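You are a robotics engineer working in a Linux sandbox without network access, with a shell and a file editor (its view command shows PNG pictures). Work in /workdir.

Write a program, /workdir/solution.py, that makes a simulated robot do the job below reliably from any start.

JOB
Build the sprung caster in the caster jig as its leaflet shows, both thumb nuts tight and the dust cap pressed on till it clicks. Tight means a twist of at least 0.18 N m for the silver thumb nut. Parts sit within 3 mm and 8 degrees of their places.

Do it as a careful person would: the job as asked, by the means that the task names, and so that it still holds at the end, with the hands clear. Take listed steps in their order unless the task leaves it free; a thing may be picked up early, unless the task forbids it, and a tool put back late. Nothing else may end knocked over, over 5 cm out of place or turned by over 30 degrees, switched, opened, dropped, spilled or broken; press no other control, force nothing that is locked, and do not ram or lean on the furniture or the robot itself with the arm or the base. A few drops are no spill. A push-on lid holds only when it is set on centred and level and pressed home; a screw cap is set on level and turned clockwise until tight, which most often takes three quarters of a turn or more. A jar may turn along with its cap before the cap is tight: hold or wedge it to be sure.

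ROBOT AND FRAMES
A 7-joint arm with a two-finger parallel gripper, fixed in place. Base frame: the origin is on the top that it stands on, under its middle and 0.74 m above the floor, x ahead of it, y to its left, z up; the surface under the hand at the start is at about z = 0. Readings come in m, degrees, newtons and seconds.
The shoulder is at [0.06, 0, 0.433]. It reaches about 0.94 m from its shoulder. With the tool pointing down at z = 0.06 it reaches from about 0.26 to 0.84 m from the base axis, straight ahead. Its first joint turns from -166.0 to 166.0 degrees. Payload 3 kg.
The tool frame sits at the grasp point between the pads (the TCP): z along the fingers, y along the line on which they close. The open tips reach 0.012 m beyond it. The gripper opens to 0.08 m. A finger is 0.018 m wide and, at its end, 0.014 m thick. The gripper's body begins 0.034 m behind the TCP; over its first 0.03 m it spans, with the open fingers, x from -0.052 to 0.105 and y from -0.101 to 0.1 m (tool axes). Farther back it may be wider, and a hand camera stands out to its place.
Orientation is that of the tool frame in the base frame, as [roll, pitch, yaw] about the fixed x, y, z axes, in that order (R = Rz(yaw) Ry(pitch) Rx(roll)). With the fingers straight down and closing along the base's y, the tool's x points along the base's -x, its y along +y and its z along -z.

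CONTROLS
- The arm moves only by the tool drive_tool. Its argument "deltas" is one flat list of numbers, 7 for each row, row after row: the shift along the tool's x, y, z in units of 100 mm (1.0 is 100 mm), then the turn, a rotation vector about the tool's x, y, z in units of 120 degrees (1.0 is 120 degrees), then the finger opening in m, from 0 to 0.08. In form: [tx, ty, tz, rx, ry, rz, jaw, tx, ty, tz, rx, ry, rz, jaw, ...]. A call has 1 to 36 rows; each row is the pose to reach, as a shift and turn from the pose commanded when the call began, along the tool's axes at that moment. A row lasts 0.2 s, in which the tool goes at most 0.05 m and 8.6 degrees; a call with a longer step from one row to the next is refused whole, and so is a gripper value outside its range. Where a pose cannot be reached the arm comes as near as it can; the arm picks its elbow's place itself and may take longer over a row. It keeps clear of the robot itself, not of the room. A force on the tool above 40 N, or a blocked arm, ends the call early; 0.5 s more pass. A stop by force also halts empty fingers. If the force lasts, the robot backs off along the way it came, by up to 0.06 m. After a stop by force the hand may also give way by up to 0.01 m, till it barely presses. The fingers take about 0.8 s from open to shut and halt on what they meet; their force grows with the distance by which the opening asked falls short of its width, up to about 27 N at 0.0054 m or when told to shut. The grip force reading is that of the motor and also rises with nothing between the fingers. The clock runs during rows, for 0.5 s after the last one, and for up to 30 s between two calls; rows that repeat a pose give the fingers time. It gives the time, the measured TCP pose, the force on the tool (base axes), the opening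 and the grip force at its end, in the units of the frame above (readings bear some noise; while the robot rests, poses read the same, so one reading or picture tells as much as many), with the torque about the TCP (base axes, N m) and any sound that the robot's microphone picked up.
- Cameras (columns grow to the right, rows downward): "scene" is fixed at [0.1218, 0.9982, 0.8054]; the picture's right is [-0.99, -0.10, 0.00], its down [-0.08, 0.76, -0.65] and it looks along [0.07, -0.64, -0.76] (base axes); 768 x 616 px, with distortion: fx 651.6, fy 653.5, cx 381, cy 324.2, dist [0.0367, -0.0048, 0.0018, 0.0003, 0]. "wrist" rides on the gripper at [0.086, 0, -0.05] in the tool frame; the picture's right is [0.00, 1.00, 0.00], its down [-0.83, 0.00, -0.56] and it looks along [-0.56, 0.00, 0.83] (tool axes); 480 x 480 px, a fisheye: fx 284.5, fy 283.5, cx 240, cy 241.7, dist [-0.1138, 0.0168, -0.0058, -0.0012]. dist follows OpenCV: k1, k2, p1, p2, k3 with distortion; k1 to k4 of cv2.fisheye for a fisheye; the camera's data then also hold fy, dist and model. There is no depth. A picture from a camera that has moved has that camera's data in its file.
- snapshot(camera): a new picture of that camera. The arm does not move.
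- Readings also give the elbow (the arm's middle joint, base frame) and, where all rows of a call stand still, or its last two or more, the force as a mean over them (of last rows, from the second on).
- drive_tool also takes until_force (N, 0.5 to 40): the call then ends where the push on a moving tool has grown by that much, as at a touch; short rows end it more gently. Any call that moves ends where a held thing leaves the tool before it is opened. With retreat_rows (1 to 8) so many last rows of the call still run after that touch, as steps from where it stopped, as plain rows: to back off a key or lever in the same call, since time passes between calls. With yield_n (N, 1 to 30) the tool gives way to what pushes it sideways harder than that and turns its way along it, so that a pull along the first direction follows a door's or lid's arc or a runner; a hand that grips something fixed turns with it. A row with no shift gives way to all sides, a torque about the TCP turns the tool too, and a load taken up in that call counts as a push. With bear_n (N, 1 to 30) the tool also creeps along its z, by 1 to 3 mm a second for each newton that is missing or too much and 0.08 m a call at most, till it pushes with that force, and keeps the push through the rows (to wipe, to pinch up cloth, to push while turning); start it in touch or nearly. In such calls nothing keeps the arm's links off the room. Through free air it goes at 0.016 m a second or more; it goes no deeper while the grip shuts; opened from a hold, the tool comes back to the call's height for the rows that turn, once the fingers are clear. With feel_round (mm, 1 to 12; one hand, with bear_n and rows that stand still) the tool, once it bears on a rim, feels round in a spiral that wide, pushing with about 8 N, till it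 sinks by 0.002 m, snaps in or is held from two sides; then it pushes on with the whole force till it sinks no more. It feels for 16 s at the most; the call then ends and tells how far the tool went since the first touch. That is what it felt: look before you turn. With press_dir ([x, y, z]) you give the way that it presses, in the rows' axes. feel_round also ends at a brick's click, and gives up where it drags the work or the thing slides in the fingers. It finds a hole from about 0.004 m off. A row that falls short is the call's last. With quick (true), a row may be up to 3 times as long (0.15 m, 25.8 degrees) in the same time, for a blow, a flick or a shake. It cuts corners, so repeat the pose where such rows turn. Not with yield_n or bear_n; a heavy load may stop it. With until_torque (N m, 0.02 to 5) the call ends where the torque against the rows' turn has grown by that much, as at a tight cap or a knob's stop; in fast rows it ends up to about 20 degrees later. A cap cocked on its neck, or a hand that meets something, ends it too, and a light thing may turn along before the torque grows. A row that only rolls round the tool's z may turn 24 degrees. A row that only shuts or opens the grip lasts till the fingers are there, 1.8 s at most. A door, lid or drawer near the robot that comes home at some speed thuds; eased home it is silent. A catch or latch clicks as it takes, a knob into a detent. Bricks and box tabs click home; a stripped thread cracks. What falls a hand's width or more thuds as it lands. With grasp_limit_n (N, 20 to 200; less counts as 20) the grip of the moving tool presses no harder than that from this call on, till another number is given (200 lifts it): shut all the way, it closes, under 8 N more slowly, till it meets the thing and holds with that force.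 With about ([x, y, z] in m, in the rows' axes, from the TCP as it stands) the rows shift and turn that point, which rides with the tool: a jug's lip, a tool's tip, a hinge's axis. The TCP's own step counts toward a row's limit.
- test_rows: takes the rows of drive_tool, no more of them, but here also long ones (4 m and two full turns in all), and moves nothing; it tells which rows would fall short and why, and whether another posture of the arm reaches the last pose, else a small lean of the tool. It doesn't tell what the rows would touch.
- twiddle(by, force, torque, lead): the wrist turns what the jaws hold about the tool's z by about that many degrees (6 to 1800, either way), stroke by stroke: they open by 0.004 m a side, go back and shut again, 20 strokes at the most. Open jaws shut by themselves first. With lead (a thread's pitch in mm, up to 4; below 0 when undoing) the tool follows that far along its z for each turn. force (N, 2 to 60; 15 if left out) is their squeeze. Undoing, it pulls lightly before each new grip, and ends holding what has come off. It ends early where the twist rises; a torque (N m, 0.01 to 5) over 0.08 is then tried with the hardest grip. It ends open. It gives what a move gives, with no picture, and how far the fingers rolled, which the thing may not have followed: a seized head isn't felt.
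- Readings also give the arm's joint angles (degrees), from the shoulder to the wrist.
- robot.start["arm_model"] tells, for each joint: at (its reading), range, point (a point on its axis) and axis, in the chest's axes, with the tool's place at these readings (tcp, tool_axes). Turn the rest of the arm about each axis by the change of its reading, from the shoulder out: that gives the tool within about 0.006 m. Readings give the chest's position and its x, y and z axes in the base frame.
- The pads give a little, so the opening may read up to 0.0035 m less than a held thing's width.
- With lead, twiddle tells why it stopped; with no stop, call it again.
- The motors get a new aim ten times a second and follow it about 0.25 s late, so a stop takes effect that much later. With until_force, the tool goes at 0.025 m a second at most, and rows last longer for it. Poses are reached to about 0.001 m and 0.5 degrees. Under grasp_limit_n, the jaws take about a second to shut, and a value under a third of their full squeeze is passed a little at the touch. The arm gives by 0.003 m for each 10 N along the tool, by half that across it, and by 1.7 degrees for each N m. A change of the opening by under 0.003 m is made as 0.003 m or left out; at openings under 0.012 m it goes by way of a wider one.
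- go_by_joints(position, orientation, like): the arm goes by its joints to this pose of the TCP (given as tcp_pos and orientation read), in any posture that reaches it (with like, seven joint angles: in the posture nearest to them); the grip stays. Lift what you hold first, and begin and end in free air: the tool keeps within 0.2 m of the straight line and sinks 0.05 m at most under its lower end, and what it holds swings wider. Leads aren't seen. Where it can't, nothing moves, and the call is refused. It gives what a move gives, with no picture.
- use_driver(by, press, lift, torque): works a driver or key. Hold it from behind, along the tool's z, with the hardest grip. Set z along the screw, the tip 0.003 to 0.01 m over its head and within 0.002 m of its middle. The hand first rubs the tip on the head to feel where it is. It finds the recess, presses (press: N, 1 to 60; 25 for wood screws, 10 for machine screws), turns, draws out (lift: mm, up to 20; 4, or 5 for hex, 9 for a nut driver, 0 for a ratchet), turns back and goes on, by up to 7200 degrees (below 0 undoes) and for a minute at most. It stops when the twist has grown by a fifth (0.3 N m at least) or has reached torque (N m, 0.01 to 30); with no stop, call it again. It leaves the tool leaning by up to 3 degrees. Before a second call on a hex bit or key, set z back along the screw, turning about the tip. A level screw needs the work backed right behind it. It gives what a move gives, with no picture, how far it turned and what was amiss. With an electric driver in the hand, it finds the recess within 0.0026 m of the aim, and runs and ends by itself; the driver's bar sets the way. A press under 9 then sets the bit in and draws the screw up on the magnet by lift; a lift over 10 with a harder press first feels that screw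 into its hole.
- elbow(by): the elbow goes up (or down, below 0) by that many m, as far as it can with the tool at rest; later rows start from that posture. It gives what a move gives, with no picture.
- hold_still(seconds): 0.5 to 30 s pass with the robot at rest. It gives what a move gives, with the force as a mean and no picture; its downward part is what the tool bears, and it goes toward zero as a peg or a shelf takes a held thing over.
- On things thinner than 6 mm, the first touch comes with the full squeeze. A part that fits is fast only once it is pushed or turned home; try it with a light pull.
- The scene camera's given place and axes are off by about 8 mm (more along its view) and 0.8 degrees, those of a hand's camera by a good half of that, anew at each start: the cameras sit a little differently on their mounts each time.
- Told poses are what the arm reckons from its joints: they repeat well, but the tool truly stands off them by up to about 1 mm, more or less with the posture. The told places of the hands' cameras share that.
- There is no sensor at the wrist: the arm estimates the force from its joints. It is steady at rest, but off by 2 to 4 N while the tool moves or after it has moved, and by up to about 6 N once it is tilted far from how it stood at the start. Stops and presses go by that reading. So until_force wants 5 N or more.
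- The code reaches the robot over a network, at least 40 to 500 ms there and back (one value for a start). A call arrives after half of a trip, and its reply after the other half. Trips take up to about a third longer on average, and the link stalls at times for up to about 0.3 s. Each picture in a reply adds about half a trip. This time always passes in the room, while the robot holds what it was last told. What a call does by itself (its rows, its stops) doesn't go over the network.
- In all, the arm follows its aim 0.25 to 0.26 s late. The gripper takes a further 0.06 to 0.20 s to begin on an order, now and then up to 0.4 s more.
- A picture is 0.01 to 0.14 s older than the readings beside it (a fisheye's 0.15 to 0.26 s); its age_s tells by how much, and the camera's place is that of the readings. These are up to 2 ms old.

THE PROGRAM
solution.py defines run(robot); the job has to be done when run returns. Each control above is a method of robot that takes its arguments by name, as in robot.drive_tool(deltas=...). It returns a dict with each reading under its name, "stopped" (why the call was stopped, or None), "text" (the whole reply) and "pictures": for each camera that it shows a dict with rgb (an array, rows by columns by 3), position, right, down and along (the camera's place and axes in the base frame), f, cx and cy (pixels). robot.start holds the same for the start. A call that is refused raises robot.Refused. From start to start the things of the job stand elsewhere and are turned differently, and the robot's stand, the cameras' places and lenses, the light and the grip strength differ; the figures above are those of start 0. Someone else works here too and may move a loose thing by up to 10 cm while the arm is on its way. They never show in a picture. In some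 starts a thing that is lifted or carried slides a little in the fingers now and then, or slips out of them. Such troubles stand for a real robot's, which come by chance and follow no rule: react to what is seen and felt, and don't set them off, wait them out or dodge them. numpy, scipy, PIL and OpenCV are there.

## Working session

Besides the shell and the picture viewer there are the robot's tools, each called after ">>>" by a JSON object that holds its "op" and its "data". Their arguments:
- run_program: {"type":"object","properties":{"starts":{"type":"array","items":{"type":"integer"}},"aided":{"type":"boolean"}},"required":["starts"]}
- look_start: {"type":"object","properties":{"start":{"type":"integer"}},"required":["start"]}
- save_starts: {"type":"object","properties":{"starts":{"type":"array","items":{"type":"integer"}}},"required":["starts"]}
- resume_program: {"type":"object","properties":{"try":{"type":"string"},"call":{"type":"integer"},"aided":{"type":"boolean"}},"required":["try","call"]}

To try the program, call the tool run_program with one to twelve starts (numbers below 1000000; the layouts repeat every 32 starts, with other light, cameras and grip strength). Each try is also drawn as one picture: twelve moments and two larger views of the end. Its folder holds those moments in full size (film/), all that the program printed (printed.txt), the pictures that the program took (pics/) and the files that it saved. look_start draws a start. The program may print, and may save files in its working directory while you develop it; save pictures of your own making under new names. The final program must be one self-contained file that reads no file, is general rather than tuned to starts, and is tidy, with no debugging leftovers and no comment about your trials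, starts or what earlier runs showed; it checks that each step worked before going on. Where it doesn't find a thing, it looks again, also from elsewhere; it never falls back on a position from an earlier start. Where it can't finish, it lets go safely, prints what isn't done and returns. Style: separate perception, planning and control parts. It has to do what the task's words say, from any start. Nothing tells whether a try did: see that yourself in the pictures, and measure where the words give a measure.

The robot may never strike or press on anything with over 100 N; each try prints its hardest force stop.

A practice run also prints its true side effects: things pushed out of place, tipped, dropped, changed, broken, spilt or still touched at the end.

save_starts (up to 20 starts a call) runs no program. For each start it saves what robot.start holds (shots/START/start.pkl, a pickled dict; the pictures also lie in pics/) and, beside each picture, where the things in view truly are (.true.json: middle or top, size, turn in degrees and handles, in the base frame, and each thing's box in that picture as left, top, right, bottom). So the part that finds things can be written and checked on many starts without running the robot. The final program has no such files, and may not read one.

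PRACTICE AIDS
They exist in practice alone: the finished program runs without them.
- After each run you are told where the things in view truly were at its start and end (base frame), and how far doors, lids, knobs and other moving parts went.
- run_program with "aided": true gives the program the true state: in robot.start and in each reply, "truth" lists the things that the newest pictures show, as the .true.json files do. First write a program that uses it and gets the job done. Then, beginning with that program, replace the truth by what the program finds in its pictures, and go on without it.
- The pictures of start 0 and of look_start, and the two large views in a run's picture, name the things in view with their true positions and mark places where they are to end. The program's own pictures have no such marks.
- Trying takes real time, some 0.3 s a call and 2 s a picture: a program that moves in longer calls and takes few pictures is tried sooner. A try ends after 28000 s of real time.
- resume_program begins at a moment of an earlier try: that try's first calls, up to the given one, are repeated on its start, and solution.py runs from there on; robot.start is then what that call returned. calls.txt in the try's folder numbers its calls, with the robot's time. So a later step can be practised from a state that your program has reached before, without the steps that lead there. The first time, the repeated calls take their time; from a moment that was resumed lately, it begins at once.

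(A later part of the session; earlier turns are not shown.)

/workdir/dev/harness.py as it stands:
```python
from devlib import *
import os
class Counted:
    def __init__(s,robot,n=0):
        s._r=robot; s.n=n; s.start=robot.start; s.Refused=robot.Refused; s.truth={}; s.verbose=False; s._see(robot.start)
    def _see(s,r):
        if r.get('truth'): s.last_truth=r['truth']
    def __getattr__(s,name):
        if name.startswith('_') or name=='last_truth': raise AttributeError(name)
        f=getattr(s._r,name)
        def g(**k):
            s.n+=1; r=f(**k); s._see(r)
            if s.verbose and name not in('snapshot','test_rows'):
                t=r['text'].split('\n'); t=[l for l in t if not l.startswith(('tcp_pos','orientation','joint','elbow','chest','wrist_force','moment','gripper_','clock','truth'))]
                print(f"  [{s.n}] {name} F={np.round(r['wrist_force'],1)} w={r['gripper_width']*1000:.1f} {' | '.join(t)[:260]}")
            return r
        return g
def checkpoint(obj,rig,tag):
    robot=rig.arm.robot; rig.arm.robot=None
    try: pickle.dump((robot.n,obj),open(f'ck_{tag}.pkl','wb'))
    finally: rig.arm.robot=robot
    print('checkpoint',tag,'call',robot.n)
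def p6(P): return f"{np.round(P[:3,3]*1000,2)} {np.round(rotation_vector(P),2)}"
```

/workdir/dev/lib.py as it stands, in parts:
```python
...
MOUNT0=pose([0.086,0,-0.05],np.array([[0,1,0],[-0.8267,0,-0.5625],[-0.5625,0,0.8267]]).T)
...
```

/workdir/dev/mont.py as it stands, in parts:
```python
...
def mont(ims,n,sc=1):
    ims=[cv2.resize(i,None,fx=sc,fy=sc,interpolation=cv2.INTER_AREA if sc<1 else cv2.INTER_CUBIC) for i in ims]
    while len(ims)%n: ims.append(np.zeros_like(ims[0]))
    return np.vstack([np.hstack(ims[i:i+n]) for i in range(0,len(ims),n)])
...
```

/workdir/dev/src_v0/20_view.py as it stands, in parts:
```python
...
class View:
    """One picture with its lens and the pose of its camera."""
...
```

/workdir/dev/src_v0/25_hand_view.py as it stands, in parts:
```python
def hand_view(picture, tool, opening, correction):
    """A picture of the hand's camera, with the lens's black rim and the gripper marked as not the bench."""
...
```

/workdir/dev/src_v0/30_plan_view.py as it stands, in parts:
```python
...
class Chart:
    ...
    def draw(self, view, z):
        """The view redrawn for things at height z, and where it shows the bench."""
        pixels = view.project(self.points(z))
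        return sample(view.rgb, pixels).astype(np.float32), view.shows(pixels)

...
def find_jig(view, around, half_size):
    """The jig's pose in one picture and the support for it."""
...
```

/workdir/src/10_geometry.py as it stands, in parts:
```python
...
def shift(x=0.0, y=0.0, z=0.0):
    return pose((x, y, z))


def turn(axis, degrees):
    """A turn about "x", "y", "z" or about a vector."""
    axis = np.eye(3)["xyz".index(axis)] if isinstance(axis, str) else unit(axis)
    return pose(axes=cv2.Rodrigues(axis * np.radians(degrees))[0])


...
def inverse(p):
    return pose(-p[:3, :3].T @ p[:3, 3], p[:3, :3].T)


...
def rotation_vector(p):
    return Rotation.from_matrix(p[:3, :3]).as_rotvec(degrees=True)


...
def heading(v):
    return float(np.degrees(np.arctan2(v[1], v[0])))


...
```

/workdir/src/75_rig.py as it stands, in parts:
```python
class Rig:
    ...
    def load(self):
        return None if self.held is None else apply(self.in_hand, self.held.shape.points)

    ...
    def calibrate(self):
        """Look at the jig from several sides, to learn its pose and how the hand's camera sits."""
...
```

>>> {"op": "run_program", "data": {"starts": [97,99,103,109,110,114,117,118,120,122,125,126], "aided": true}}

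```text
start 97: the program ran to its end; ended at 61 s after 42 calls; force stops 0; side effects: none; picture: runs/026_start97/film.png
truly, at the start (base frame, m): studded fork leg middle [0.585, 0.356, 0.037], turned -144.0 degrees; plain fork leg middle [0.141, -0.224, 0.021], turned -96.0 degrees; gold axle spacer middle [0.596, 0.263, 0.022], turned -128.0 degrees; blue-sealed bearing middle [0.651, 0.22, 0.022], turned -128.0 degrees; gold axle spacer middle [0.562, 0.22, 0.022], turned -128.0 degrees; blue-sealed bearing middle [0.617, 0.177, 0.022], turned -128.0 degrees; black crush tube middle [0.445, 0.202, 0.023], turned -128.0 degrees; yellow urethane wheel middle [0.198, 0.058, 0.015], turned 19.0 degrees; green bumper middle [0.533, -0.001, 0.02], turned 20.0 degrees; fork crown middle [0.21, -0.229, 0.03], turned 105.0 degrees; stem barrel middle [0.29, -0.186, 0.026], turned -108.0 degrees; silver thumb nut middle [0.453, 0.094, 0.008], turned 21.0 degrees; silver thumb nut middle [0.209, -0.137, 0.012], turned 156.0 degrees; black dust cap middle [0.284, -0.245, 0.026], turned 90.0 degrees; wide caster kitting board middle [0.546, 0.201, 0.012], turned -128.0 degrees; caster leaflet middle [0.568, -0.268, 0.133], turned -129.0 degrees
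truly, at the end (base frame, m): studded fork leg middle [0.585, 0.356, 0.037], turned -144.0 degrees; plain fork leg middle [0.141, -0.224, 0.021], turned -96.0 degrees; gold axle spacer middle [0.596, 0.263, 0.022], turned -128.0 degrees; blue-sealed bearing middle [0.651, 0.22, 0.022], turned -128.0 degrees; gold axle spacer middle [0.562, 0.22, 0.022], turned -128.0 degrees; blue-sealed bearing middle [0.617, 0.177, 0.022], turned -128.0 degrees; black crush tube middle [0.445, 0.202, 0.023], turned -128.0 degrees; yellow urethane wheel middle [0.198, 0.058, 0.015], turned 19.0 degrees; green bumper middle [0.533, -0.001, 0.02], turned 20.0 degrees; fork crown middle [0.21, -0.229, 0.03], turned 105.0 degrees; stem barrel middle [0.29, -0.186, 0.026], turned -108.0 degrees; silver thumb nut middle [0.453, 0.094, 0.008], turned 21.0 degrees; silver thumb nut middle [0.209, -0.137, 0.012], turned 156.0 degrees; black dust cap middle [0.284, -0.245, 0.026], turned 90.0 degrees; narrow caster kitting board middle [0.21, -0.232, 0.012], turned -96.0 degrees; caster leaflet middle [0.568, -0.268, 0.133], turned -129.0 degrees
cal 7 sv 7 clock 60.8 real 102.82051301002502 5.569149418

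start 99: the program crashed; ended at 26 s after 21 calls; force stops 0; side effects: none; picture: runs/026_start99/film.png
truly, at the start (base frame, m): studded fork leg middle [0.537, 0.357, 0.032], turned 29.0 degrees; plain fork leg middle [0.309, -0.114, 0.021], turned -106.0 degrees; gold axle spacer middle [0.734, 0.311, 0.022], turned -135.0 degrees; blue-sealed bearing middle [0.783, 0.262, 0.022], turned -135.0 degrees; gold axle spacer middle [0.695, 0.273, 0.022], turned -135.0 degrees; blue-sealed bearing middle [0.744, 0.223, 0.022], turned -135.0 degrees; black crush tube middle [0.577, 0.268, 0.023], turned -135.0 degrees; yellow urethane wheel middle [0.368, 0.249, 0.015], turned -67.0 degrees; green bumper middle [0.77, 0.367, 0.02], turned 3.0 degrees; fork crown middle [0.376, -0.13, 0.03], turned 95.0 degrees; stem barrel middle [0.463, -0.102, 0.026], turned -119.0 degrees; silver thumb nut middle [0.845, 0.291, 0.008], turned -98.0 degrees; silver thumb nut middle [0.414, -0.041, 0.013], turned -12.0 degrees; black dust cap middle [0.446, -0.159, 0.026], turned 79.0 degrees; wide caster kitting board middle [0.677, 0.255, 0.012], turned -135.0 degrees
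truly, at the end (base frame, m): studded fork leg middle [0.537, 0.357, 0.032], turned 29.0 degrees; plain fork leg middle [0.309, -0.114, 0.021], turned -106.0 degrees; gold axle spacer middle [0.734, 0.311, 0.022], turned -135.0 degrees; blue-sealed bearing middle [0.783, 0.262, 0.022], turned -135.0 degrees; gold axle spacer middle [0.695, 0.273, 0.022], turned -135.0 degrees; blue-sealed bearing middle [0.744, 0.223, 0.022], turned -135.0 degrees; black crush tube middle [0.577, 0.268, 0.023], turned -135.0 degrees; yellow urethane wheel middle [0.368, 0.249, 0.015], turned -67.0 degrees; green bumper middle [0.77, 0.367, 0.02], turned 3.0 degrees; fork crown middle [0.376, -0.13, 0.03], turned 95.0 degrees; stem barrel middle [0.463, -0.102, 0.026], turned -119.0 degrees; silver thumb nut middle [0.845, 0.291, 0.008], turned -98.0 degrees; silver thumb nut middle [0.414, -0.041, 0.013], turned -12.0 degrees; black dust cap middle [0.446, -0.159, 0.026], turned 79.0 degrees; wide caster kitting board middle [0.677, 0.255, 0.012], turned -135.0 degrees; narrow caster kitting board middle [0.375, -0.133, 0.012], turned -106.0 degrees
Traceback (most recent call last):
  File "solution.py", line 9, in run
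    V=rig.calibrate()
  File "/workdir/src/75_rig.py", line 71, in calibrate
    raise Setback("the pictures of the jig don't agree")
lib.Setback: the pictures of the jig don't agree

start 103: the program ran to its end; ended at 56 s after 46 calls; force stops 0; side effects: none; picture: runs/026_start103/film.png
truly, at the start (base frame, m): studded fork leg middle [0.53, 0.417, 0.049], turned 113.0 degrees; plain fork leg middle [0.312, -0.044, 0.021], turned -124.0 degrees; gold axle spacer middle [0.634, 0.436, 0.022], turned -114.0 degrees; blue-sealed bearing middle [0.698, 0.408, 0.022], turned -114.0 degrees; gold axle spacer middle [0.612, 0.386, 0.022], turned -114.0 degrees; blue-sealed bearing middle [0.676, 0.358, 0.022], turned -114.0 degrees; black crush tube middle [0.504, 0.339, 0.023], turned -114.0 degrees; yellow urethane wheel middle [0.492, 0.044, 0.015], turned 76.0 degrees; green bumper middle [0.548, 0.117, 0.02], turned 176.0 degrees; fork crown middle [0.371, -0.08, 0.03], turned 78.0 degrees; stem barrel middle [0.462, -0.079, 0.026], turned -138.0 degrees; silver thumb nut middle [0.694, 0.103, 0.008], turned 24.0 degrees; silver thumb nut middle [0.323, 0.163, 0.008], turned 20.0 degrees; black dust cap middle [0.429, -0.128, 0.026], turned 63.0 degrees; wide caster kitting board middle [0.602, 0.363, 0.012], turned -114.0 degrees
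truly, at the end (base frame, m): studded fork leg middle [0.53, 0.417, 0.049], turned 113.0 degrees; plain fork leg middle [0.312, -0.044, 0.021], turned -124.0 degrees; gold axle spacer middle [0.634, 0.436, 0.022], turned -114.0 degrees; blue-sealed bearing middle [0.698, 0.408, 0.022], turned -114.0 degrees; gold axle spacer middle [0.612, 0.386, 0.022], turned -114.0 degrees; blue-sealed bearing middle [0.676, 0.358, 0.022], turned -114.0 degrees; black crush tube middle [0.504, 0.339, 0.023], turned -114.0 degrees; yellow urethane wheel middle [0.492, 0.044, 0.015], turned 76.0 degrees; green bumper middle [0.548, 0.117, 0.02], turned 176.0 degrees; fork crown middle [0.371, -0.08, 0.03], turned 78.0 degrees; stem barrel middle [0.462, -0.079, 0.026], turned -138.0 degrees; silver thumb nut middle [0.694, 0.103, 0.008], turned 24.0 degrees; silver thumb nut middle [0.323, 0.163, 0.008], turned 20.0 degrees; black dust cap middle [0.429, -0.128, 0.026], turned 63.0 degrees; narrow caster kitting board middle [0.369, -0.083, 0.012], turned -124.0 degrees
cal 7 sv 8 clock 56.1 real 98.35663866996765 4.889075273

start 109: the program ran to its end; ended at 47 s after 73 calls; force stops 0; side effects: none; picture: runs/026_start109/film.png
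truly, at the start (base frame, m): studded fork leg middle [0.487, 0.345, 0.037], turned -87.0 degrees; plain fork leg middle [0.296, -0.143, 0.021], turned -122.0 degrees; gold axle spacer middle [0.669, 0.299, 0.022], turned -136.0 degrees; blue-sealed bearing middle [0.717, 0.248, 0.022], turned -136.0 degrees; gold axle spacer middle [0.629, 0.26, 0.022], turned -136.0 degrees; blue-sealed bearing middle [0.678, 0.21, 0.022], turned -136.0 degrees; black crush tube middle [0.511, 0.257, 0.023], turned -136.0 degrees; yellow urethane wheel middle [0.61, -0.058, 0.015], turned -174.0 degrees; green bumper middle [0.572, -0.135, 0.02], turned -25.0 degrees; fork crown middle [0.356, -0.177, 0.03], turned 80.0 degrees; stem barrel middle [0.447, -0.172, 0.026], turned -136.0 degrees; silver thumb nut middle [0.756, 0.32, 0.008], turned -160.0 degrees; silver thumb nut middle [0.29, 0.057, 0.008], turned -178.0 degrees; black dust cap middle [0.416, -0.223, 0.026], turned 65.0 degrees; narrow caster kitting board middle [0.355, -0.179, 0.012], turned -122.0 degrees; caster leaflet middle [0.7, -0.21, 0.133], turned -138.0 degrees
truly, at the end (base frame, m): studded fork leg middle [0.487, 0.345, 0.037], turned -87.0 degrees; plain fork leg middle [0.296, -0.143, 0.021], turned -122.0 degrees; gold axle spacer middle [0.669, 0.299, 0.022], turned -136.0 degrees; blue-sealed bearing middle [0.717, 0.248, 0.022], turned -136.0 degrees; gold axle spacer middle [0.629, 0.26, 0.022], turned -136.0 degrees; blue-sealed bearing middle [0.678, 0.21, 0.022], turned -136.0 degrees; black crush tube middle [0.511, 0.257, 0.023], turned -136.0 degrees; yellow urethane wheel middle [0.61, -0.058, 0.015], turned -174.0 degrees; green bumper middle [0.572, -0.135, 0.02], turned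 -25.0 degrees; fork crown middle [0.356, -0.177, 0.03], turned 80.0 degrees; stem barrel middle [0.447, -0.172, 0.026], turned -136.0 degrees; silver thumb nut middle [0.756, 0.32, 0.008], turned -160.0 degrees; silver thumb nut middle [0.29, 0.057, 0.008], turned -178.0 degrees; black dust cap middle [0.416, -0.223, 0.026], turned 65.0 degrees; caster leaflet middle [0.7, -0.21, 0.133], turned -138.0 degrees; wide caster kitting board middle [0.611, 0.243, 0.012], turned -136.0 degrees
cal 7 sv 4 clock 37.3 real 103.80447793006897 10.158826541

start 110: the program ran to its end; ended at 59 s after 45 calls; force stops 0; side effects: none; picture: runs/026_start110/film.png
truly, at the start (base frame, m): studded fork leg middle [0.321, 0.463, 0.032], turned 134.0 degrees; plain fork leg middle [0.741, 0.163, 0.021], turned 7.0 degrees; gold axle spacer middle [0.173, 0.299, 0.022], turned -1.0 degrees; blue-sealed bearing middle [0.175, 0.369, 0.022], turned -1.0 degrees; gold axle spacer middle [0.228, 0.298, 0.022], turned -1.0 degrees; blue-sealed bearing middle [0.23, 0.368, 0.022], turned -1.0 degrees; black crush tube middle [0.314, 0.216, 0.023], turned -1.0 degrees; yellow urethane wheel middle [0.454, 0.185, 0.015], turned -179.0 degrees; green bumper middle [0.352, 0.108, 0.02], turned -110.0 degrees; fork crown middle [0.73, 0.231, 0.03], turned -151.0 degrees; stem barrel middle [0.67, 0.299, 0.026], turned -7.0 degrees; silver thumb nut middle [0.357, 0.362, 0.018], turned 180.0 degrees; silver thumb nut middle [0.609, 0.446, 0.008], turned 143.0 degrees; black dust cap middle [0.728, 0.306, 0.026], turned -167.0 degrees; red ball grip middle [0.007, 0.38, 0.037], turned 0.0 degrees; black thumb nut middle [-0.06, 0.383, 0.026], turned 0.0 degrees
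truly, at the end (base frame, m): studded fork leg middle [0.321, 0.463, 0.032], turned 134.0 degrees; plain fork leg middle [0.741, 0.163, 0.021], turned 7.0 degrees; gold axle spacer middle [0.173, 0.299, 0.022], turned -1.0 degrees; blue-sealed bearing middle [0.175, 0.369, 0.022], turned -1.0 degrees; gold axle spacer middle [0.228, 0.298, 0.022], turned -1.0 degrees; blue-sealed bearing middle [0.23, 0.368, 0.022], turned -1.0 degrees; black crush tube middle [0.314, 0.216, 0.023], turned -1.0 degrees; yellow urethane wheel middle [0.454, 0.185, 0.015], turned -179.0 degrees; green bumper middle [0.352, 0.108, 0.02], turned -110.0 degrees; fork crown middle [0.73, 0.231, 0.03], turned -151.0 degrees; stem barrel middle [0.67, 0.299, 0.026], turned -7.0 degrees; silver thumb nut middle [0.357, 0.362, 0.018], turned 180.0 degrees; silver thumb nut middle [0.609, 0.446, 0.008], turned 143.0 degrees; black dust cap middle [0.728, 0.306, 0.026], turned -167.0 degrees; wide caster kitting board middle [0.253, 0.298, 0.012], turned -1.0 degrees; red ball grip middle [0.007, 0.38, 0.037], turned 0.0 degrees
cal 7 sv 8 clock 58.3 real 96.31280589103699 5.443983595

start 114: the program ran to its end; ended at 51 s after 76 calls; force stops 0; side effects: none; picture: runs/026_start114/film.png
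truly, at the start (base frame, m): studded fork leg middle [0.373, 0.511, 0.039], turned -143.0 degrees; plain fork leg middle [0.252, 0.143, 0.021], turned -77.0 degrees; gold axle spacer middle [0.285, 0.723, 0.022], turned -95.0 degrees; blue-sealed bearing middle [0.354, 0.718, 0.022], turned -95.0 degrees; gold axle spacer middle [0.28, 0.669, 0.022], turned -95.0 degrees; blue-sealed bearing middle [0.35, 0.663, 0.022], turned -95.0 degrees; black crush tube middle [0.193, 0.588, 0.023], turned -95.0 degrees; yellow urethane wheel middle [0.135, 0.298, 0.015], turned -154.0 degrees; green bumper middle [0.413, 0.605, 0.011], turned 91.0 degrees; fork crown middle [0.319, 0.161, 0.03], turned 125.0 degrees; stem barrel middle [0.38, 0.228, 0.026], turned -92.0 degrees; silver thumb nut middle [0.149, 0.38, 0.008], turned 15.0 degrees; silver thumb nut middle [0.355, -0.021, 0.008], turned 131.0 degrees; black dust cap middle [0.394, 0.17, 0.026], turned 109.0 degrees; wide caster kitting board middle [0.278, 0.644, 0.012], turned -95.0 degrees; narrow caster kitting board middle [0.319, 0.158, 0.012], turned -77.0 degrees
truly, at the end (base frame, m): studded fork leg middle [0.373, 0.511, 0.039], turned -143.0 degrees; plain fork leg middle [0.252, 0.143, 0.021], turned -77.0 degrees; gold axle spacer middle [0.285, 0.723, 0.022], turned -95.0 degrees; blue-sealed bearing middle [0.354, 0.718, 0.022], turned -95.0 degrees; gold axle spacer middle [0.28, 0.669, 0.022], turned -95.0 degrees; blue-sealed bearing middle [0.35, 0.663, 0.022], turned -95.0 degrees; black crush tube middle [0.193, 0.588, 0.023], turned -95.0 degrees; yellow urethane wheel middle [0.135, 0.298, 0.015], turned -154.0 degrees; green bumper middle [0.413, 0.605, 0.011], turned 91.0 degrees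; fork crown middle [0.319, 0.161, 0.03], turned 125.0 degrees; stem barrel middle [0.38, 0.228, 0.026], turned -92.0 degrees; silver thumb nut middle [0.149, 0.38, 0.008], turned 15.0 degrees; silver thumb nut middle [0.355, -0.021, 0.008], turned 131.0 degrees; black dust cap middle [0.394, 0.17, 0.026], turned 109.0 degrees; narrow caster kitting board middle [0.319, 0.158, 0.012], turned -77.0 degrees
cal 7 sv 5 clock 44.1 real 97.86130475997925 10.093083694

start 117: the program ran to its end; ended at 63 s after 42 calls; force stops 0; side effects: none; picture: runs/026_start117/film.png
truly, at the start (base frame, m): studded fork leg middle [0.532, 0.33, 0.05], turned 29.0 degrees; plain fork leg middle [0.151, -0.149, 0.021], turned -159.0 degrees; gold axle spacer middle [0.577, 0.278, 0.022], turned -160.0 degrees; blue-sealed bearing middle [0.601, 0.212, 0.022], turned -160.0 degrees; gold axle spacer middle [0.525, 0.259, 0.022], turned -160.0 degrees; blue-sealed bearing middle [0.549, 0.193, 0.022], turned -160.0 degrees; black crush tube middle [0.416, 0.304, 0.023], turned -160.0 degrees; yellow urethane wheel middle [0.459, -0.11, 0.015], turned 55.0 degrees; green bumper middle [0.343, -0.077, 0.02], turned 166.0 degrees; fork crown middle [0.179, -0.212, 0.03], turned 39.0 degrees; stem barrel middle [0.254, -0.263, 0.026], turned -179.0 degrees; silver thumb nut middle [0.544, 0.004, 0.008], turned -30.0 degrees; silver thumb nut middle [0.1, -0.248, 0.018], turned -164.0 degrees; black dust cap middle [0.199, -0.285, 0.026], turned 26.0 degrees; wide caster kitting board middle [0.502, 0.25, 0.012], turned -160.0 degrees; orange toggle link middle [0.728, 0.438, 0.022], turned -135.0 degrees
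truly, at the end (base frame, m): studded fork leg middle [0.532, 0.33, 0.05], turned 29.0 degrees; plain fork leg middle [0.151, -0.149, 0.021], turned -159.0 degrees; gold axle spacer middle [0.577, 0.278, 0.022], turned -160.0 degrees; blue-sealed bearing middle [0.601, 0.212, 0.022], turned -160.0 degrees; gold axle spacer middle [0.525, 0.259, 0.022], turned -160.0 degrees; blue-sealed bearing middle [0.549, 0.193, 0.022], turned -160.0 degrees; black crush tube middle [0.416, 0.304, 0.023], turned -160.0 degrees; yellow urethane wheel middle [0.459, -0.11, 0.015], turned 55.0 degrees; green bumper middle [0.343, -0.077, 0.02], turned 166.0 degrees; fork crown middle [0.179, -0.212, 0.03], turned 39.0 degrees; stem barrel middle [0.254, -0.263, 0.026], turned -179.0 degrees; silver thumb nut middle [0.544, 0.004, 0.008], turned -30.0 degrees; silver thumb nut middle [0.1, -0.248, 0.018], turned -164.0 degrees; black dust cap middle [0.199, -0.285, 0.026], turned 26.0 degrees; narrow caster kitting board middle [0.176, -0.213, 0.012], turned -159.0 degrees; caster leaflet middle [0.584, -0.302, 0.133], turned -136.0 degrees
cal 7 sv 7 clock 62.7 real 101.3898413181305 5.466136875

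start 118: the program ran to its end; ended at 58 s after 42 calls; force stops 0; side effects: none; picture: runs/026_start118/film.png
truly, at the start (base frame, m): studded fork leg middle [0.408, 0.269, 0.042], turned 28.0 degrees; plain fork leg middle [0.799, 0.146, 0.021], turned -23.0 degrees; gold axle spacer middle [0.255, 0.245, 0.022], turned 0.0 degrees; blue-sealed bearing middle [0.255, 0.315, 0.022], turned 0.0 degrees; gold axle spacer middle [0.31, 0.245, 0.022], turned 0.0 degrees; blue-sealed bearing middle [0.31, 0.315, 0.022], turned 0.0 degrees; black crush tube middle [0.397, 0.165, 0.023], turned 0.0 degrees; yellow urethane wheel middle [0.169, 0.271, 0.015], turned 140.0 degrees; green bumper middle [0.516, 0.352, 0.02], turned 11.0 degrees; fork crown middle [0.824, 0.211, 0.03], turned 179.0 degrees; stem barrel middle [0.806, 0.3, 0.026], turned -37.0 degrees; silver thumb nut middle [0.353, 0.104, 0.008], turned 110.0 degrees; silver thumb nut middle [0.632, 0.368, 0.008], turned -141.0 degrees; black dust cap middle [0.86, 0.277, 0.026], turned 163.0 degrees; wide caster kitting board middle [0.335, 0.245, 0.012], turned 0.0 degrees; caster leaflet middle [0.569, 0.532, 0.133], turned -9.0 degrees
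truly, at the end (base frame, m): studded fork leg middle [0.408, 0.269, 0.042], turned 28.0 degrees; plain fork leg middle [0.799, 0.146, 0.021], turned -23.0 degrees; gold axle spacer middle [0.255, 0.245, 0.022], turned 0.0 degrees; blue-sealed bearing middle [0.255, 0.315, 0.022], turned 0.0 degrees; gold axle spacer middle [0.31, 0.245, 0.022], turned 0.0 degrees; blue-sealed bearing middle [0.31, 0.315, 0.022], turned 0.0 degrees; black crush tube middle [0.397, 0.165, 0.023], turned 0.0 degrees; yellow urethane wheel middle [0.169, 0.271, 0.015], turned 140.0 degrees; green bumper middle [0.516, 0.352, 0.02], turned 11.0 degrees; fork crown middle [0.824, 0.211, 0.03], turned 179.0 degrees; stem barrel middle [0.806, 0.3, 0.026], turned -37.0 degrees; silver thumb nut middle [0.353, 0.104, 0.008], turned 110.0 degrees; silver thumb nut middle [0.632, 0.368, 0.008], turned -141.0 degrees; black dust cap middle [0.86, 0.277, 0.026], turned 163.0 degrees; caster leaflet middle [0.569, 0.532, 0.133], turned -9.0 degrees; wide caster kitting board middle [0.335, 0.245, 0.012], turned 0.0 degrees
cal 7 sv 7 clock 57.6 real 87.83435773849487 5.054871047

start 120: the program ran to its end; ended at 68 s after 43 calls; force stops 0; side effects: none; picture: runs/026_start120/film.png
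truly, at the start (base frame, m): studded fork leg middle [0.571, -0.007, 0.032], turned 144.0 degrees; plain fork leg middle [0.203, -0.099, 0.021], turned -130.0 degrees; gold axle spacer middle [0.574, 0.365, 0.022], turned -115.0 degrees; blue-sealed bearing middle [0.637, 0.336, 0.022], turned -115.0 degrees; gold axle spacer middle [0.551, 0.315, 0.022], turned -115.0 degrees; blue-sealed bearing middle [0.614, 0.286, 0.022], turned -115.0 degrees; black crush tube middle [0.441, 0.27, 0.023], turned -115.0 degrees; yellow urethane wheel middle [0.494, 0.187, 0.022], turned 160.0 degrees; green bumper middle [0.499, -0.11, 0.02], turned 31.0 degrees; fork crown middle [0.258, -0.141, 0.03], turned 71.0 degrees; stem barrel middle [0.348, -0.15, 0.026], turned -144.0 degrees; silver thumb nut middle [0.338, 0.014, 0.008], turned 155.0 degrees; silver thumb nut middle [0.253, -0.263, 0.012], turned 59.0 degrees; black dust cap middle [0.31, -0.195, 0.026], turned 56.0 degrees; wide caster kitting board middle [0.54, 0.293, 0.012], turned -115.0 degrees; caster leaflet middle [0.635, -0.246, 0.133], turned -147.0 degrees
truly, at the end (base frame, m): studded fork leg middle [0.571, -0.007, 0.032], turned 144.0 degrees; plain fork leg middle [0.203, -0.099, 0.021], turned -130.0 degrees; gold axle spacer middle [0.574, 0.365, 0.022], turned -115.0 degrees; blue-sealed bearing middle [0.637, 0.336, 0.022], turned -115.0 degrees; gold axle spacer middle [0.551, 0.315, 0.022], turned -115.0 degrees; blue-sealed bearing middle [0.614, 0.286, 0.022], turned -115.0 degrees; black crush tube middle [0.441, 0.27, 0.023], turned -115.0 degrees; yellow urethane wheel middle [0.494, 0.187, 0.022], turned 160.0 degrees; green bumper middle [0.499, -0.11, 0.02], turned 31.0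 degrees; fork crown middle [0.258, -0.141, 0.03], turned 71.0 degrees; stem barrel middle [0.348, -0.15, 0.026], turned -144.0 degrees; silver thumb nut middle [0.338, 0.014, 0.008], turned 155.0 degrees; silver thumb nut middle [0.253, -0.263, 0.012], turned 59.0 degrees; black dust cap middle [0.31, -0.195, 0.026], turned 56.0 degrees; wide caster kitting board middle [0.54, 0.293, 0.012], turned -115.0 degrees; orange toggle link middle [0.764, 0.474, 0.022], turned -135.0 degrees
cal 7 sv 7 clock 67.7 real 107.15758442878723 4.841570207

start 122: the program ran to its end; ended at 47 s after 42 calls; force stops 0; side effects: none; picture: runs/026_start122/film.png
truly, at the start (base frame, m): studded fork leg middle [0.287, 0.121, 0.032], turned -140.0 degrees; plain fork leg middle [0.688, -0.445, 0.021], turned -63.0 degrees; gold axle spacer middle [0.311, 0.019, 0.022], turned -44.0 degrees; blue-sealed bearing middle [0.359, 0.07, 0.022], turned -44.0 degrees; gold axle spacer middle [0.35, -0.019, 0.022], turned -44.0 degrees; blue-sealed bearing middle [0.399, 0.031, 0.022], turned -44.0 degrees; black crush tube middle [0.357, -0.137, 0.023], turned -44.0 degrees; yellow urethane wheel middle [0.636, -0.286, 0.015], turned -65.0 degrees; green bumper middle [0.481, 0.043, 0.011], turned -45.0 degrees; fork crown middle [0.748, -0.411, 0.03], turned 139.0 degrees; stem barrel middle [0.791, -0.331, 0.026], turned -77.0 degrees; silver thumb nut middle [0.198, -0.054, 0.008], turned 59.0 degrees; silver thumb nut middle [0.581, -0.348, 0.008], turned -23.0 degrees; black dust cap middle [0.818, -0.384, 0.026], turned 123.0 degrees; wide caster kitting board middle [0.368, -0.036, 0.012], turned -44.0 degrees; narrow caster kitting board middle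 [0.749, -0.414, 0.012], turned -63.0 degrees
truly, at the end (base frame, m): plain fork leg middle [0.688, -0.445, 0.021], turned -63.0 degrees; yellow urethane wheel middle [0.636, -0.286, 0.015], turned -65.0 degrees; green bumper middle [0.481, 0.043, 0.011], turned -45.0 degrees; fork crown middle [0.748, -0.411, 0.03], turned 139.0 degrees; stem barrel middle [0.791, -0.331, 0.026], turned -77.0 degrees; black dust cap middle [0.818, -0.384, 0.026], turned 123.0 degrees; narrow caster kitting board middle [0.749, -0.414, 0.012], turned -63.0 degrees
cal 7 sv 7 clock 46.4 real 74.95359563827515 7.225662484

start 125: the program ran to its end; ended at 55 s after 42 calls; force stops 0; side effects: none; picture: runs/026_start125/film.png
truly, at the start (base frame, m): studded fork leg middle [0.279, 0.102, 0.032], turned -165.0 degrees; plain fork leg middle [0.672, -0.427, 0.021], turned -23.0 degrees; gold axle spacer middle [0.354, 0.064, 0.022], turned -45.0 degrees; blue-sealed bearing middle [0.403, 0.113, 0.022], turned -45.0 degrees; gold axle spacer middle [0.392, 0.025, 0.022], turned -45.0 degrees; blue-sealed bearing middle [0.442, 0.074, 0.022], turned -45.0 degrees; black crush tube middle [0.397, -0.093, 0.023], turned -45.0 degrees; yellow urethane wheel middle [0.684, -0.106, 0.015], turned 83.0 degrees; green bumper middle [0.437, -0.172, 0.02], turned 138.0 degrees; fork crown middle [0.696, -0.362, 0.03], turned 179.0 degrees; stem barrel middle [0.679, -0.273, 0.026], turned -37.0 degrees; silver thumb nut middle [0.451, -0.117, 0.01], turned 24.0 degrees; silver thumb nut middle [0.824, -0.179, 0.008], turned 75.0 degrees; black dust cap middle [0.733, -0.296, 0.026], turned 163.0 degrees; wide caster kitting board middle [0.41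, 0.007, 0.012], turned -45.0 degrees; caster leaflet middle [0.784, 0.095, 0.133], turned -40.0 degrees
truly, at the end (base frame, m): studded fork leg middle [0.279, 0.102, 0.032], turned -165.0 degrees; plain fork leg middle [0.672, -0.427, 0.021], turned -23.0 degrees; gold axle spacer middle [0.354, 0.064, 0.022], turned -45.0 degrees; blue-sealed bearing middle [0.403, 0.113, 0.022], turned -45.0 degrees; gold axle spacer middle [0.392, 0.025, 0.022], turned -45.0 degrees; blue-sealed bearing middle [0.442, 0.074, 0.022], turned -45.0 degrees; yellow urethane wheel middle [0.684, -0.106, 0.015], turned 83.0 degrees; green bumper middle [0.437, -0.172, 0.02], turned 138.0 degrees; fork crown middle [0.696, -0.362, 0.03], turned 179.0 degrees; stem barrel middle [0.679, -0.273, 0.026], turned -37.0 degrees; silver thumb nut middle [0.451, -0.117, 0.01], turned 24.0 degrees; silver thumb nut middle [0.824, -0.179, 0.008], turned 75.0 degrees; black dust cap middle [0.733, -0.296, 0.026], turned 163.0 degrees; narrow caster kitting board middle [0.699, -0.363, 0.012], turned -23.0 degrees
cal 7 sv 7 clock 54.4 real 82.15328311920166 6.980534018

start 126: the program ran to its end; ended at 66 s after 42 calls; force stops 0; side effects: none; picture: runs/026_start126/film.png
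truly, at the start (base frame, m): studded fork leg middle [0.185, 0.765, 0.05], turned 72.0 degrees; plain fork leg middle [0.169, 0.206, 0.021], turned -94.0 degrees; gold axle spacer middle [0.257, 0.775, 0.022], turned -105.0 degrees; blue-sealed bearing middle [0.325, 0.757, 0.022], turned -105.0 degrees; gold axle spacer middle [0.243, 0.722, 0.022], turned -105.0 degrees; blue-sealed bearing middle [0.311, 0.704, 0.022], turned -105.0 degrees; black crush tube middle [0.144, 0.658, 0.023], turned -105.0 degrees; yellow urethane wheel middle [0.326, 0.638, 0.025], turned 162.0 degrees; green bumper middle [0.1, 0.443, 0.02], turned -121.0 degrees; fork crown middle [0.238, 0.205, 0.03], turned 108.0 degrees; stem barrel middle [0.316, 0.251, 0.026], turned -108.0 degrees; silver thumb nut middle [0.311, 0.375, 0.008], turned -175.0 degrees; silver thumb nut middle [0.152, 0.327, 0.008], turned -44.0 degrees; black dust cap middle [0.312, 0.192, 0.026], turned 93.0 degrees; wide caster kitting board middle [0.237, 0.698, 0.012], turned -105.0 degrees; caster leaflet middle [0.538, 0.329, 0.133], turned -101.0 degrees
truly, at the end (base frame, m): studded fork leg middle [0.185, 0.765, 0.05], turned 72.0 degrees; plain fork leg middle [0.169, 0.206, 0.021], turned -94.0 degrees; gold axle spacer middle [0.257, 0.775, 0.022], turned -105.0 degrees; blue-sealed bearing middle [0.325, 0.757, 0.022], turned -105.0 degrees; gold axle spacer middle [0.243, 0.722, 0.022], turned -105.0 degrees; blue-sealed bearing middle [0.311, 0.704, 0.022], turned -105.0 degrees; black crush tube middle [0.144, 0.658, 0.023], turned -105.0 degrees; yellow urethane wheel middle [0.326, 0.638, 0.025], turned 162.0 degrees; fork crown middle [0.238, 0.205, 0.03], turned 108.0 degrees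; stem barrel middle [0.316, 0.251, 0.026], turned -108.0 degrees; silver thumb nut middle [0.311, 0.375, 0.008], turned -175.0 degrees; black dust cap middle [0.312, 0.192, 0.026], turned 93.0 degrees; orange toggle link middle [0.155, 0.975, 0.022], turned -90.0 degrees; wide caster kitting board middle [0.237, 0.698, 0.012], turned -105.0 degrees; grey brake cover middle [0.225, 0.975, 0.021], turned -90.0 degrees; white nylon collar middle [0.157, 1.075, 0.024], turned -90.0 degrees
cal 7 sv 7 clock 65.0 real 97.19910860061646 5.549244383
```

```bash
cd /workdir; ls runs/026_start99 runs/026_start99/pics; cut -c1-200 runs/026_start109/calls.txt | sed -n 18,45p; python3 - <<'E'
import sys; sys.path.insert(0,'dev')
from devlib import *
import glob
fs=sorted(glob.glob('runs/026_start99/pics/*wrist.png'));print(fs)
cv2.imwrite('dev/v.png',mont([cv2.imread(f) for f in fs[:8]],4,0.7))
E
```

```text
runs/026_start99:
calls.txt
film
film.png
pics
printed.txt
solution.py

runs/026_start99/pics:
000_scene.json
000_scene.png
000_wrist.json
000_wrist.png
003_wrist.json
003_wrist.png
007_wrist.json
007_wrist.png
010_wrist.json
010_wrist.png
014_wrist.json
014_wrist.png
017_wrist.json
017_wrist.png
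021_wrist.json
021_wrist.png
024_wrist.json
024_wrist.png
18 17.8 s snapshot
19 18.0 s test_rows
20 20.2 s drive_tool
21 20.3 s snapshot
22 22.2 s test_rows
23 24.8 s drive_tool
24 24.9 s snapshot
25 25.5 s test_rows
26 28.5 s drive_tool
27 28.6 s snapshot
28 29.1 s test_rows
29 33.7 s drive_tool
30 33.8 s snapshot
31 34.2 s test_rows
32 37.3 s drive_tool
33 37.5 s snapshot
34 37.8 s test_rows
35 38.1 s test_rows
36 38.3 s test_rows
37 38.6 s test_rows
38 38.8 s test_rows
39 39.0 s test_rows
40 39.2 s test_rows
41 39.5 s test_rows
42 39.7 s test_rows
43 39.9 s test_rows
44 40.2 s test_rows
45 40.4 s test_rows
['runs/026_start99/pics/000_wrist.png', 'runs/026_start99/pics/003_wrist.png', 'runs/026_start99/pics/007_wrist.png', 'runs/026_start99/pics/010_wrist.png', 'runs/026_start99/pics/014_wrist.png', 'runs/026_start99/pics/017_wrist.png', 'runs/026_start99/pics/021_wrist.png', 'runs/026_start99/pics/024_wrist.png']
```

View /workdir/dev/v.png

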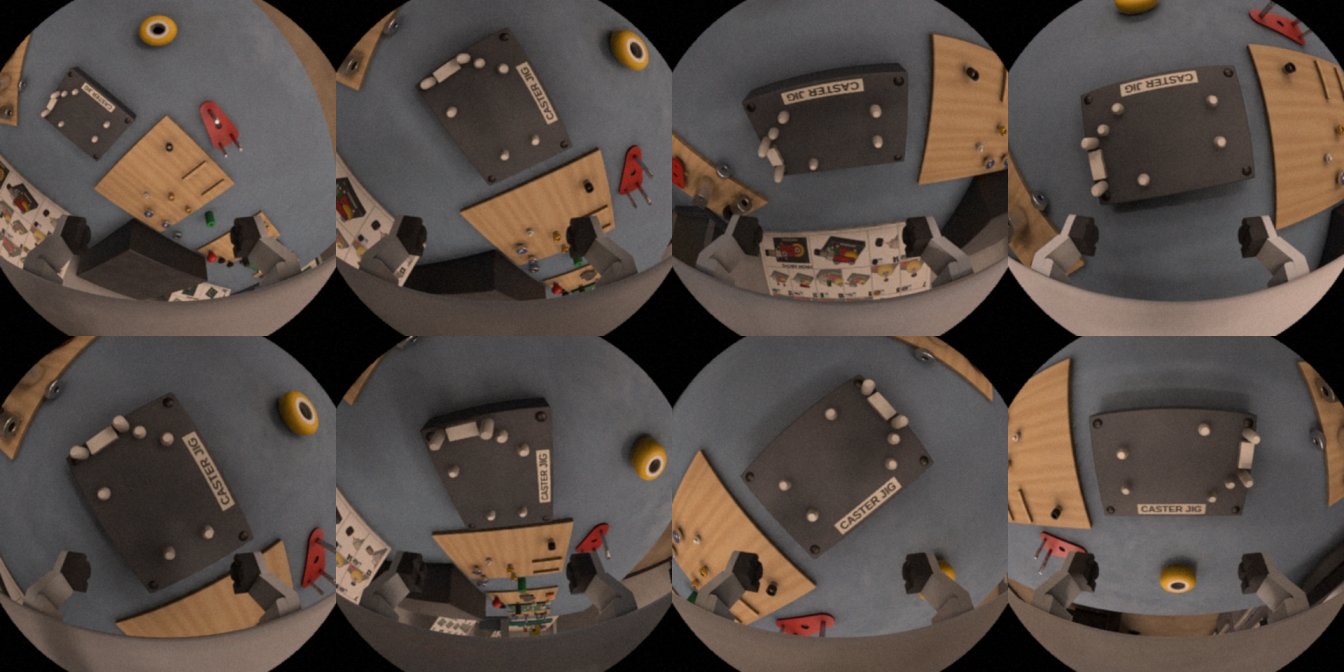

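```bash
cd /workdir; cat runs/026_start99/pics/003_wrist.json | cut -c1-900; echo; cat >> dev/devlib.py <<'E'
def pic_view(f,corr=np.eye(4),opening=0.08):
    d=json.load(open(f+'.json')); d['rgb']=cv2.imread(f+'.png')[:,:,::-1].copy()
    v=View(d); tool=v.told@inverse(MOUNT0)
    return hand_view(d,tool,opening,corr)
E
python3 - <<'E'
import sys; sys.path.insert(0,'/workdir/dev')
from devlib import *
V=[pic_view(f[:-4]) for f in sorted(glob.glob('runs/026_start99/pics/*wrist.png'))[1:]]
J=pickle.load(open('dev/jigs.pkl','rb'))[3]
jig,s=find_jig(V[0],J[:3,3],0.06);print(jig[:3,3],heading(jig[:3,0]),s)
c,j,s=calibrate(V,shift(*jig[:2,3])@turn('z',heading(jig[:3,0])));print(c[:3,3],rotation_vector(c),j[:3,3],s)
for v in V: v.pose=v.told@c
cv2.imwrite('dev/v.png',mont([draw(v,[(SHAPES['jig'],j)],300,1.4) for v in V],4))
E
cat > solution.py <<'E'
import sys; sys.path.insert(0,'/workdir/dev')
from harness import *
def run(robot):
    r=robot.hold_still(seconds=0.5); print(r['joint angles'],r['tcp_pos'],r['orientation'])
    for d in ([0,0,-.2,0,0,0,.08],[0,0,0,0,0,.1,.08],[0,0,0,0,0,-.1,.08],[.5,0,0,0,0,0,.08],[-.5,0,0,0,0,0,.08],[0,1,0,0,0,0,.08],[0,-1,0,0,0,0,.08]):
        print(d,robot.test_rows(deltas=d)['text'][:330])
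E
```

```text
{"position": [0.4438, 0.103, 0.2156], "right": [-0.2572, 0.9664, 0.0012], "down": [0.8009, 0.2125, 0.5598], "along": [0.5407, 0.1449, -0.8286], "f": 284.5, "cx": 240.0, "cy": 241.7, "fy": 283.5, "dist": [-0.1138, 0.0168, -0.0058, -0.0012], "model": "fisheye", "age_s": 0.239}

[ 0.5041  0.1112 -0.003 ] -135.19100058748327 0.7344946646418248
[-0.0031  0.002  -0.0011] [-0.2574  0.4837 -0.0939] [0.5064 0.1105 0.0002] 0.36868175981216
```

>>> {"op": "resume_program", "data": {"try": "026_start109", "call": 33}}

```text
start 109: the program ran to its end; ended at 39 s after 8 calls; force stops 0; side effects: none; picture: runs/027_start109/film.png
truly, at the start (base frame, m): studded fork leg middle [0.487, 0.345, 0.037], turned -87.0 degrees; plain fork leg middle [0.296, -0.143, 0.021], turned -122.0 degrees; gold axle spacer middle [0.669, 0.299, 0.022], turned -136.0 degrees; blue-sealed bearing middle [0.717, 0.248, 0.022], turned -136.0 degrees; gold axle spacer middle [0.629, 0.26, 0.022], turned -136.0 degrees; blue-sealed bearing middle [0.678, 0.21, 0.022], turned -136.0 degrees; black crush tube middle [0.511, 0.257, 0.023], turned -136.0 degrees; yellow urethane wheel middle [0.61, -0.058, 0.015], turned -174.0 degrees; green bumper middle [0.572, -0.135, 0.02], turned -25.0 degrees; fork crown middle [0.356, -0.177, 0.03], turned 80.0 degrees; stem barrel middle [0.447, -0.172, 0.026], turned -136.0 degrees; silver thumb nut middle [0.756, 0.32, 0.008], turned -160.0 degrees; silver thumb nut middle [0.29, 0.057, 0.008], turned -178.0 degrees; black dust cap middle [0.416, -0.223, 0.026], turned 65.0 degrees; narrow caster kitting board middle [0.355, -0.179, 0.012], turned -122.0 degrees; caster leaflet middle [0.7, -0.21, 0.133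], turned -138.0 degrees
truly, at the end (base frame, m): studded fork leg middle [0.487, 0.345, 0.037], turned -87.0 degrees; plain fork leg middle [0.296, -0.143, 0.021], turned -122.0 degrees; gold axle spacer middle [0.669, 0.299, 0.022], turned -136.0 degrees; blue-sealed bearing middle [0.717, 0.248, 0.022], turned -136.0 degrees; gold axle spacer middle [0.629, 0.26, 0.022], turned -136.0 degrees; blue-sealed bearing middle [0.678, 0.21, 0.022], turned -136.0 degrees; black crush tube middle [0.511, 0.257, 0.023], turned -136.0 degrees; yellow urethane wheel middle [0.61, -0.058, 0.015], turned -174.0 degrees; green bumper middle [0.572, -0.135, 0.02], turned -25.0 degrees; fork crown middle [0.356, -0.177, 0.03], turned 80.0 degrees; stem barrel middle [0.447, -0.172, 0.026], turned -136.0 degrees; silver thumb nut middle [0.756, 0.32, 0.008], turned -160.0 degrees; silver thumb nut middle [0.29, 0.057, 0.008], turned -178.0 degrees; black dust cap middle [0.416, -0.223, 0.026], turned 65.0 degrees; caster leaflet middle [0.7, -0.21, 0.133], turned -138.0 degrees; wide caster kitting board middle [0.611, 0.243, 0.012], turned -136.0 degrees
[129.2, -38.7, -123.9, 108.4, -47.1, 62.5, -36.6] [0.6647, -0.0367, 0.2654] [-179.7, -10.1, -115.5]
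[0, 0, -0.2, 0, 0, 0, 0.08] every row is in reach
[0, 0, 0, 0, 0, 0.1, 0.08] every row is in reach
[0, 0, 0, 0, 0, -0.1, 0.08] every row is in reach
[0.5, 0, 0, 0, 0, 0, 0.08] every row is in reach
[-0.5, 0, 0, 0, 0, 0, 0.08] every row is in reach
[0, 1, 0, 0, 0, 0, 0.08] every row is in reach
[0, -1, 0, 0, 0, 0, 0.08] every row is in reach
```

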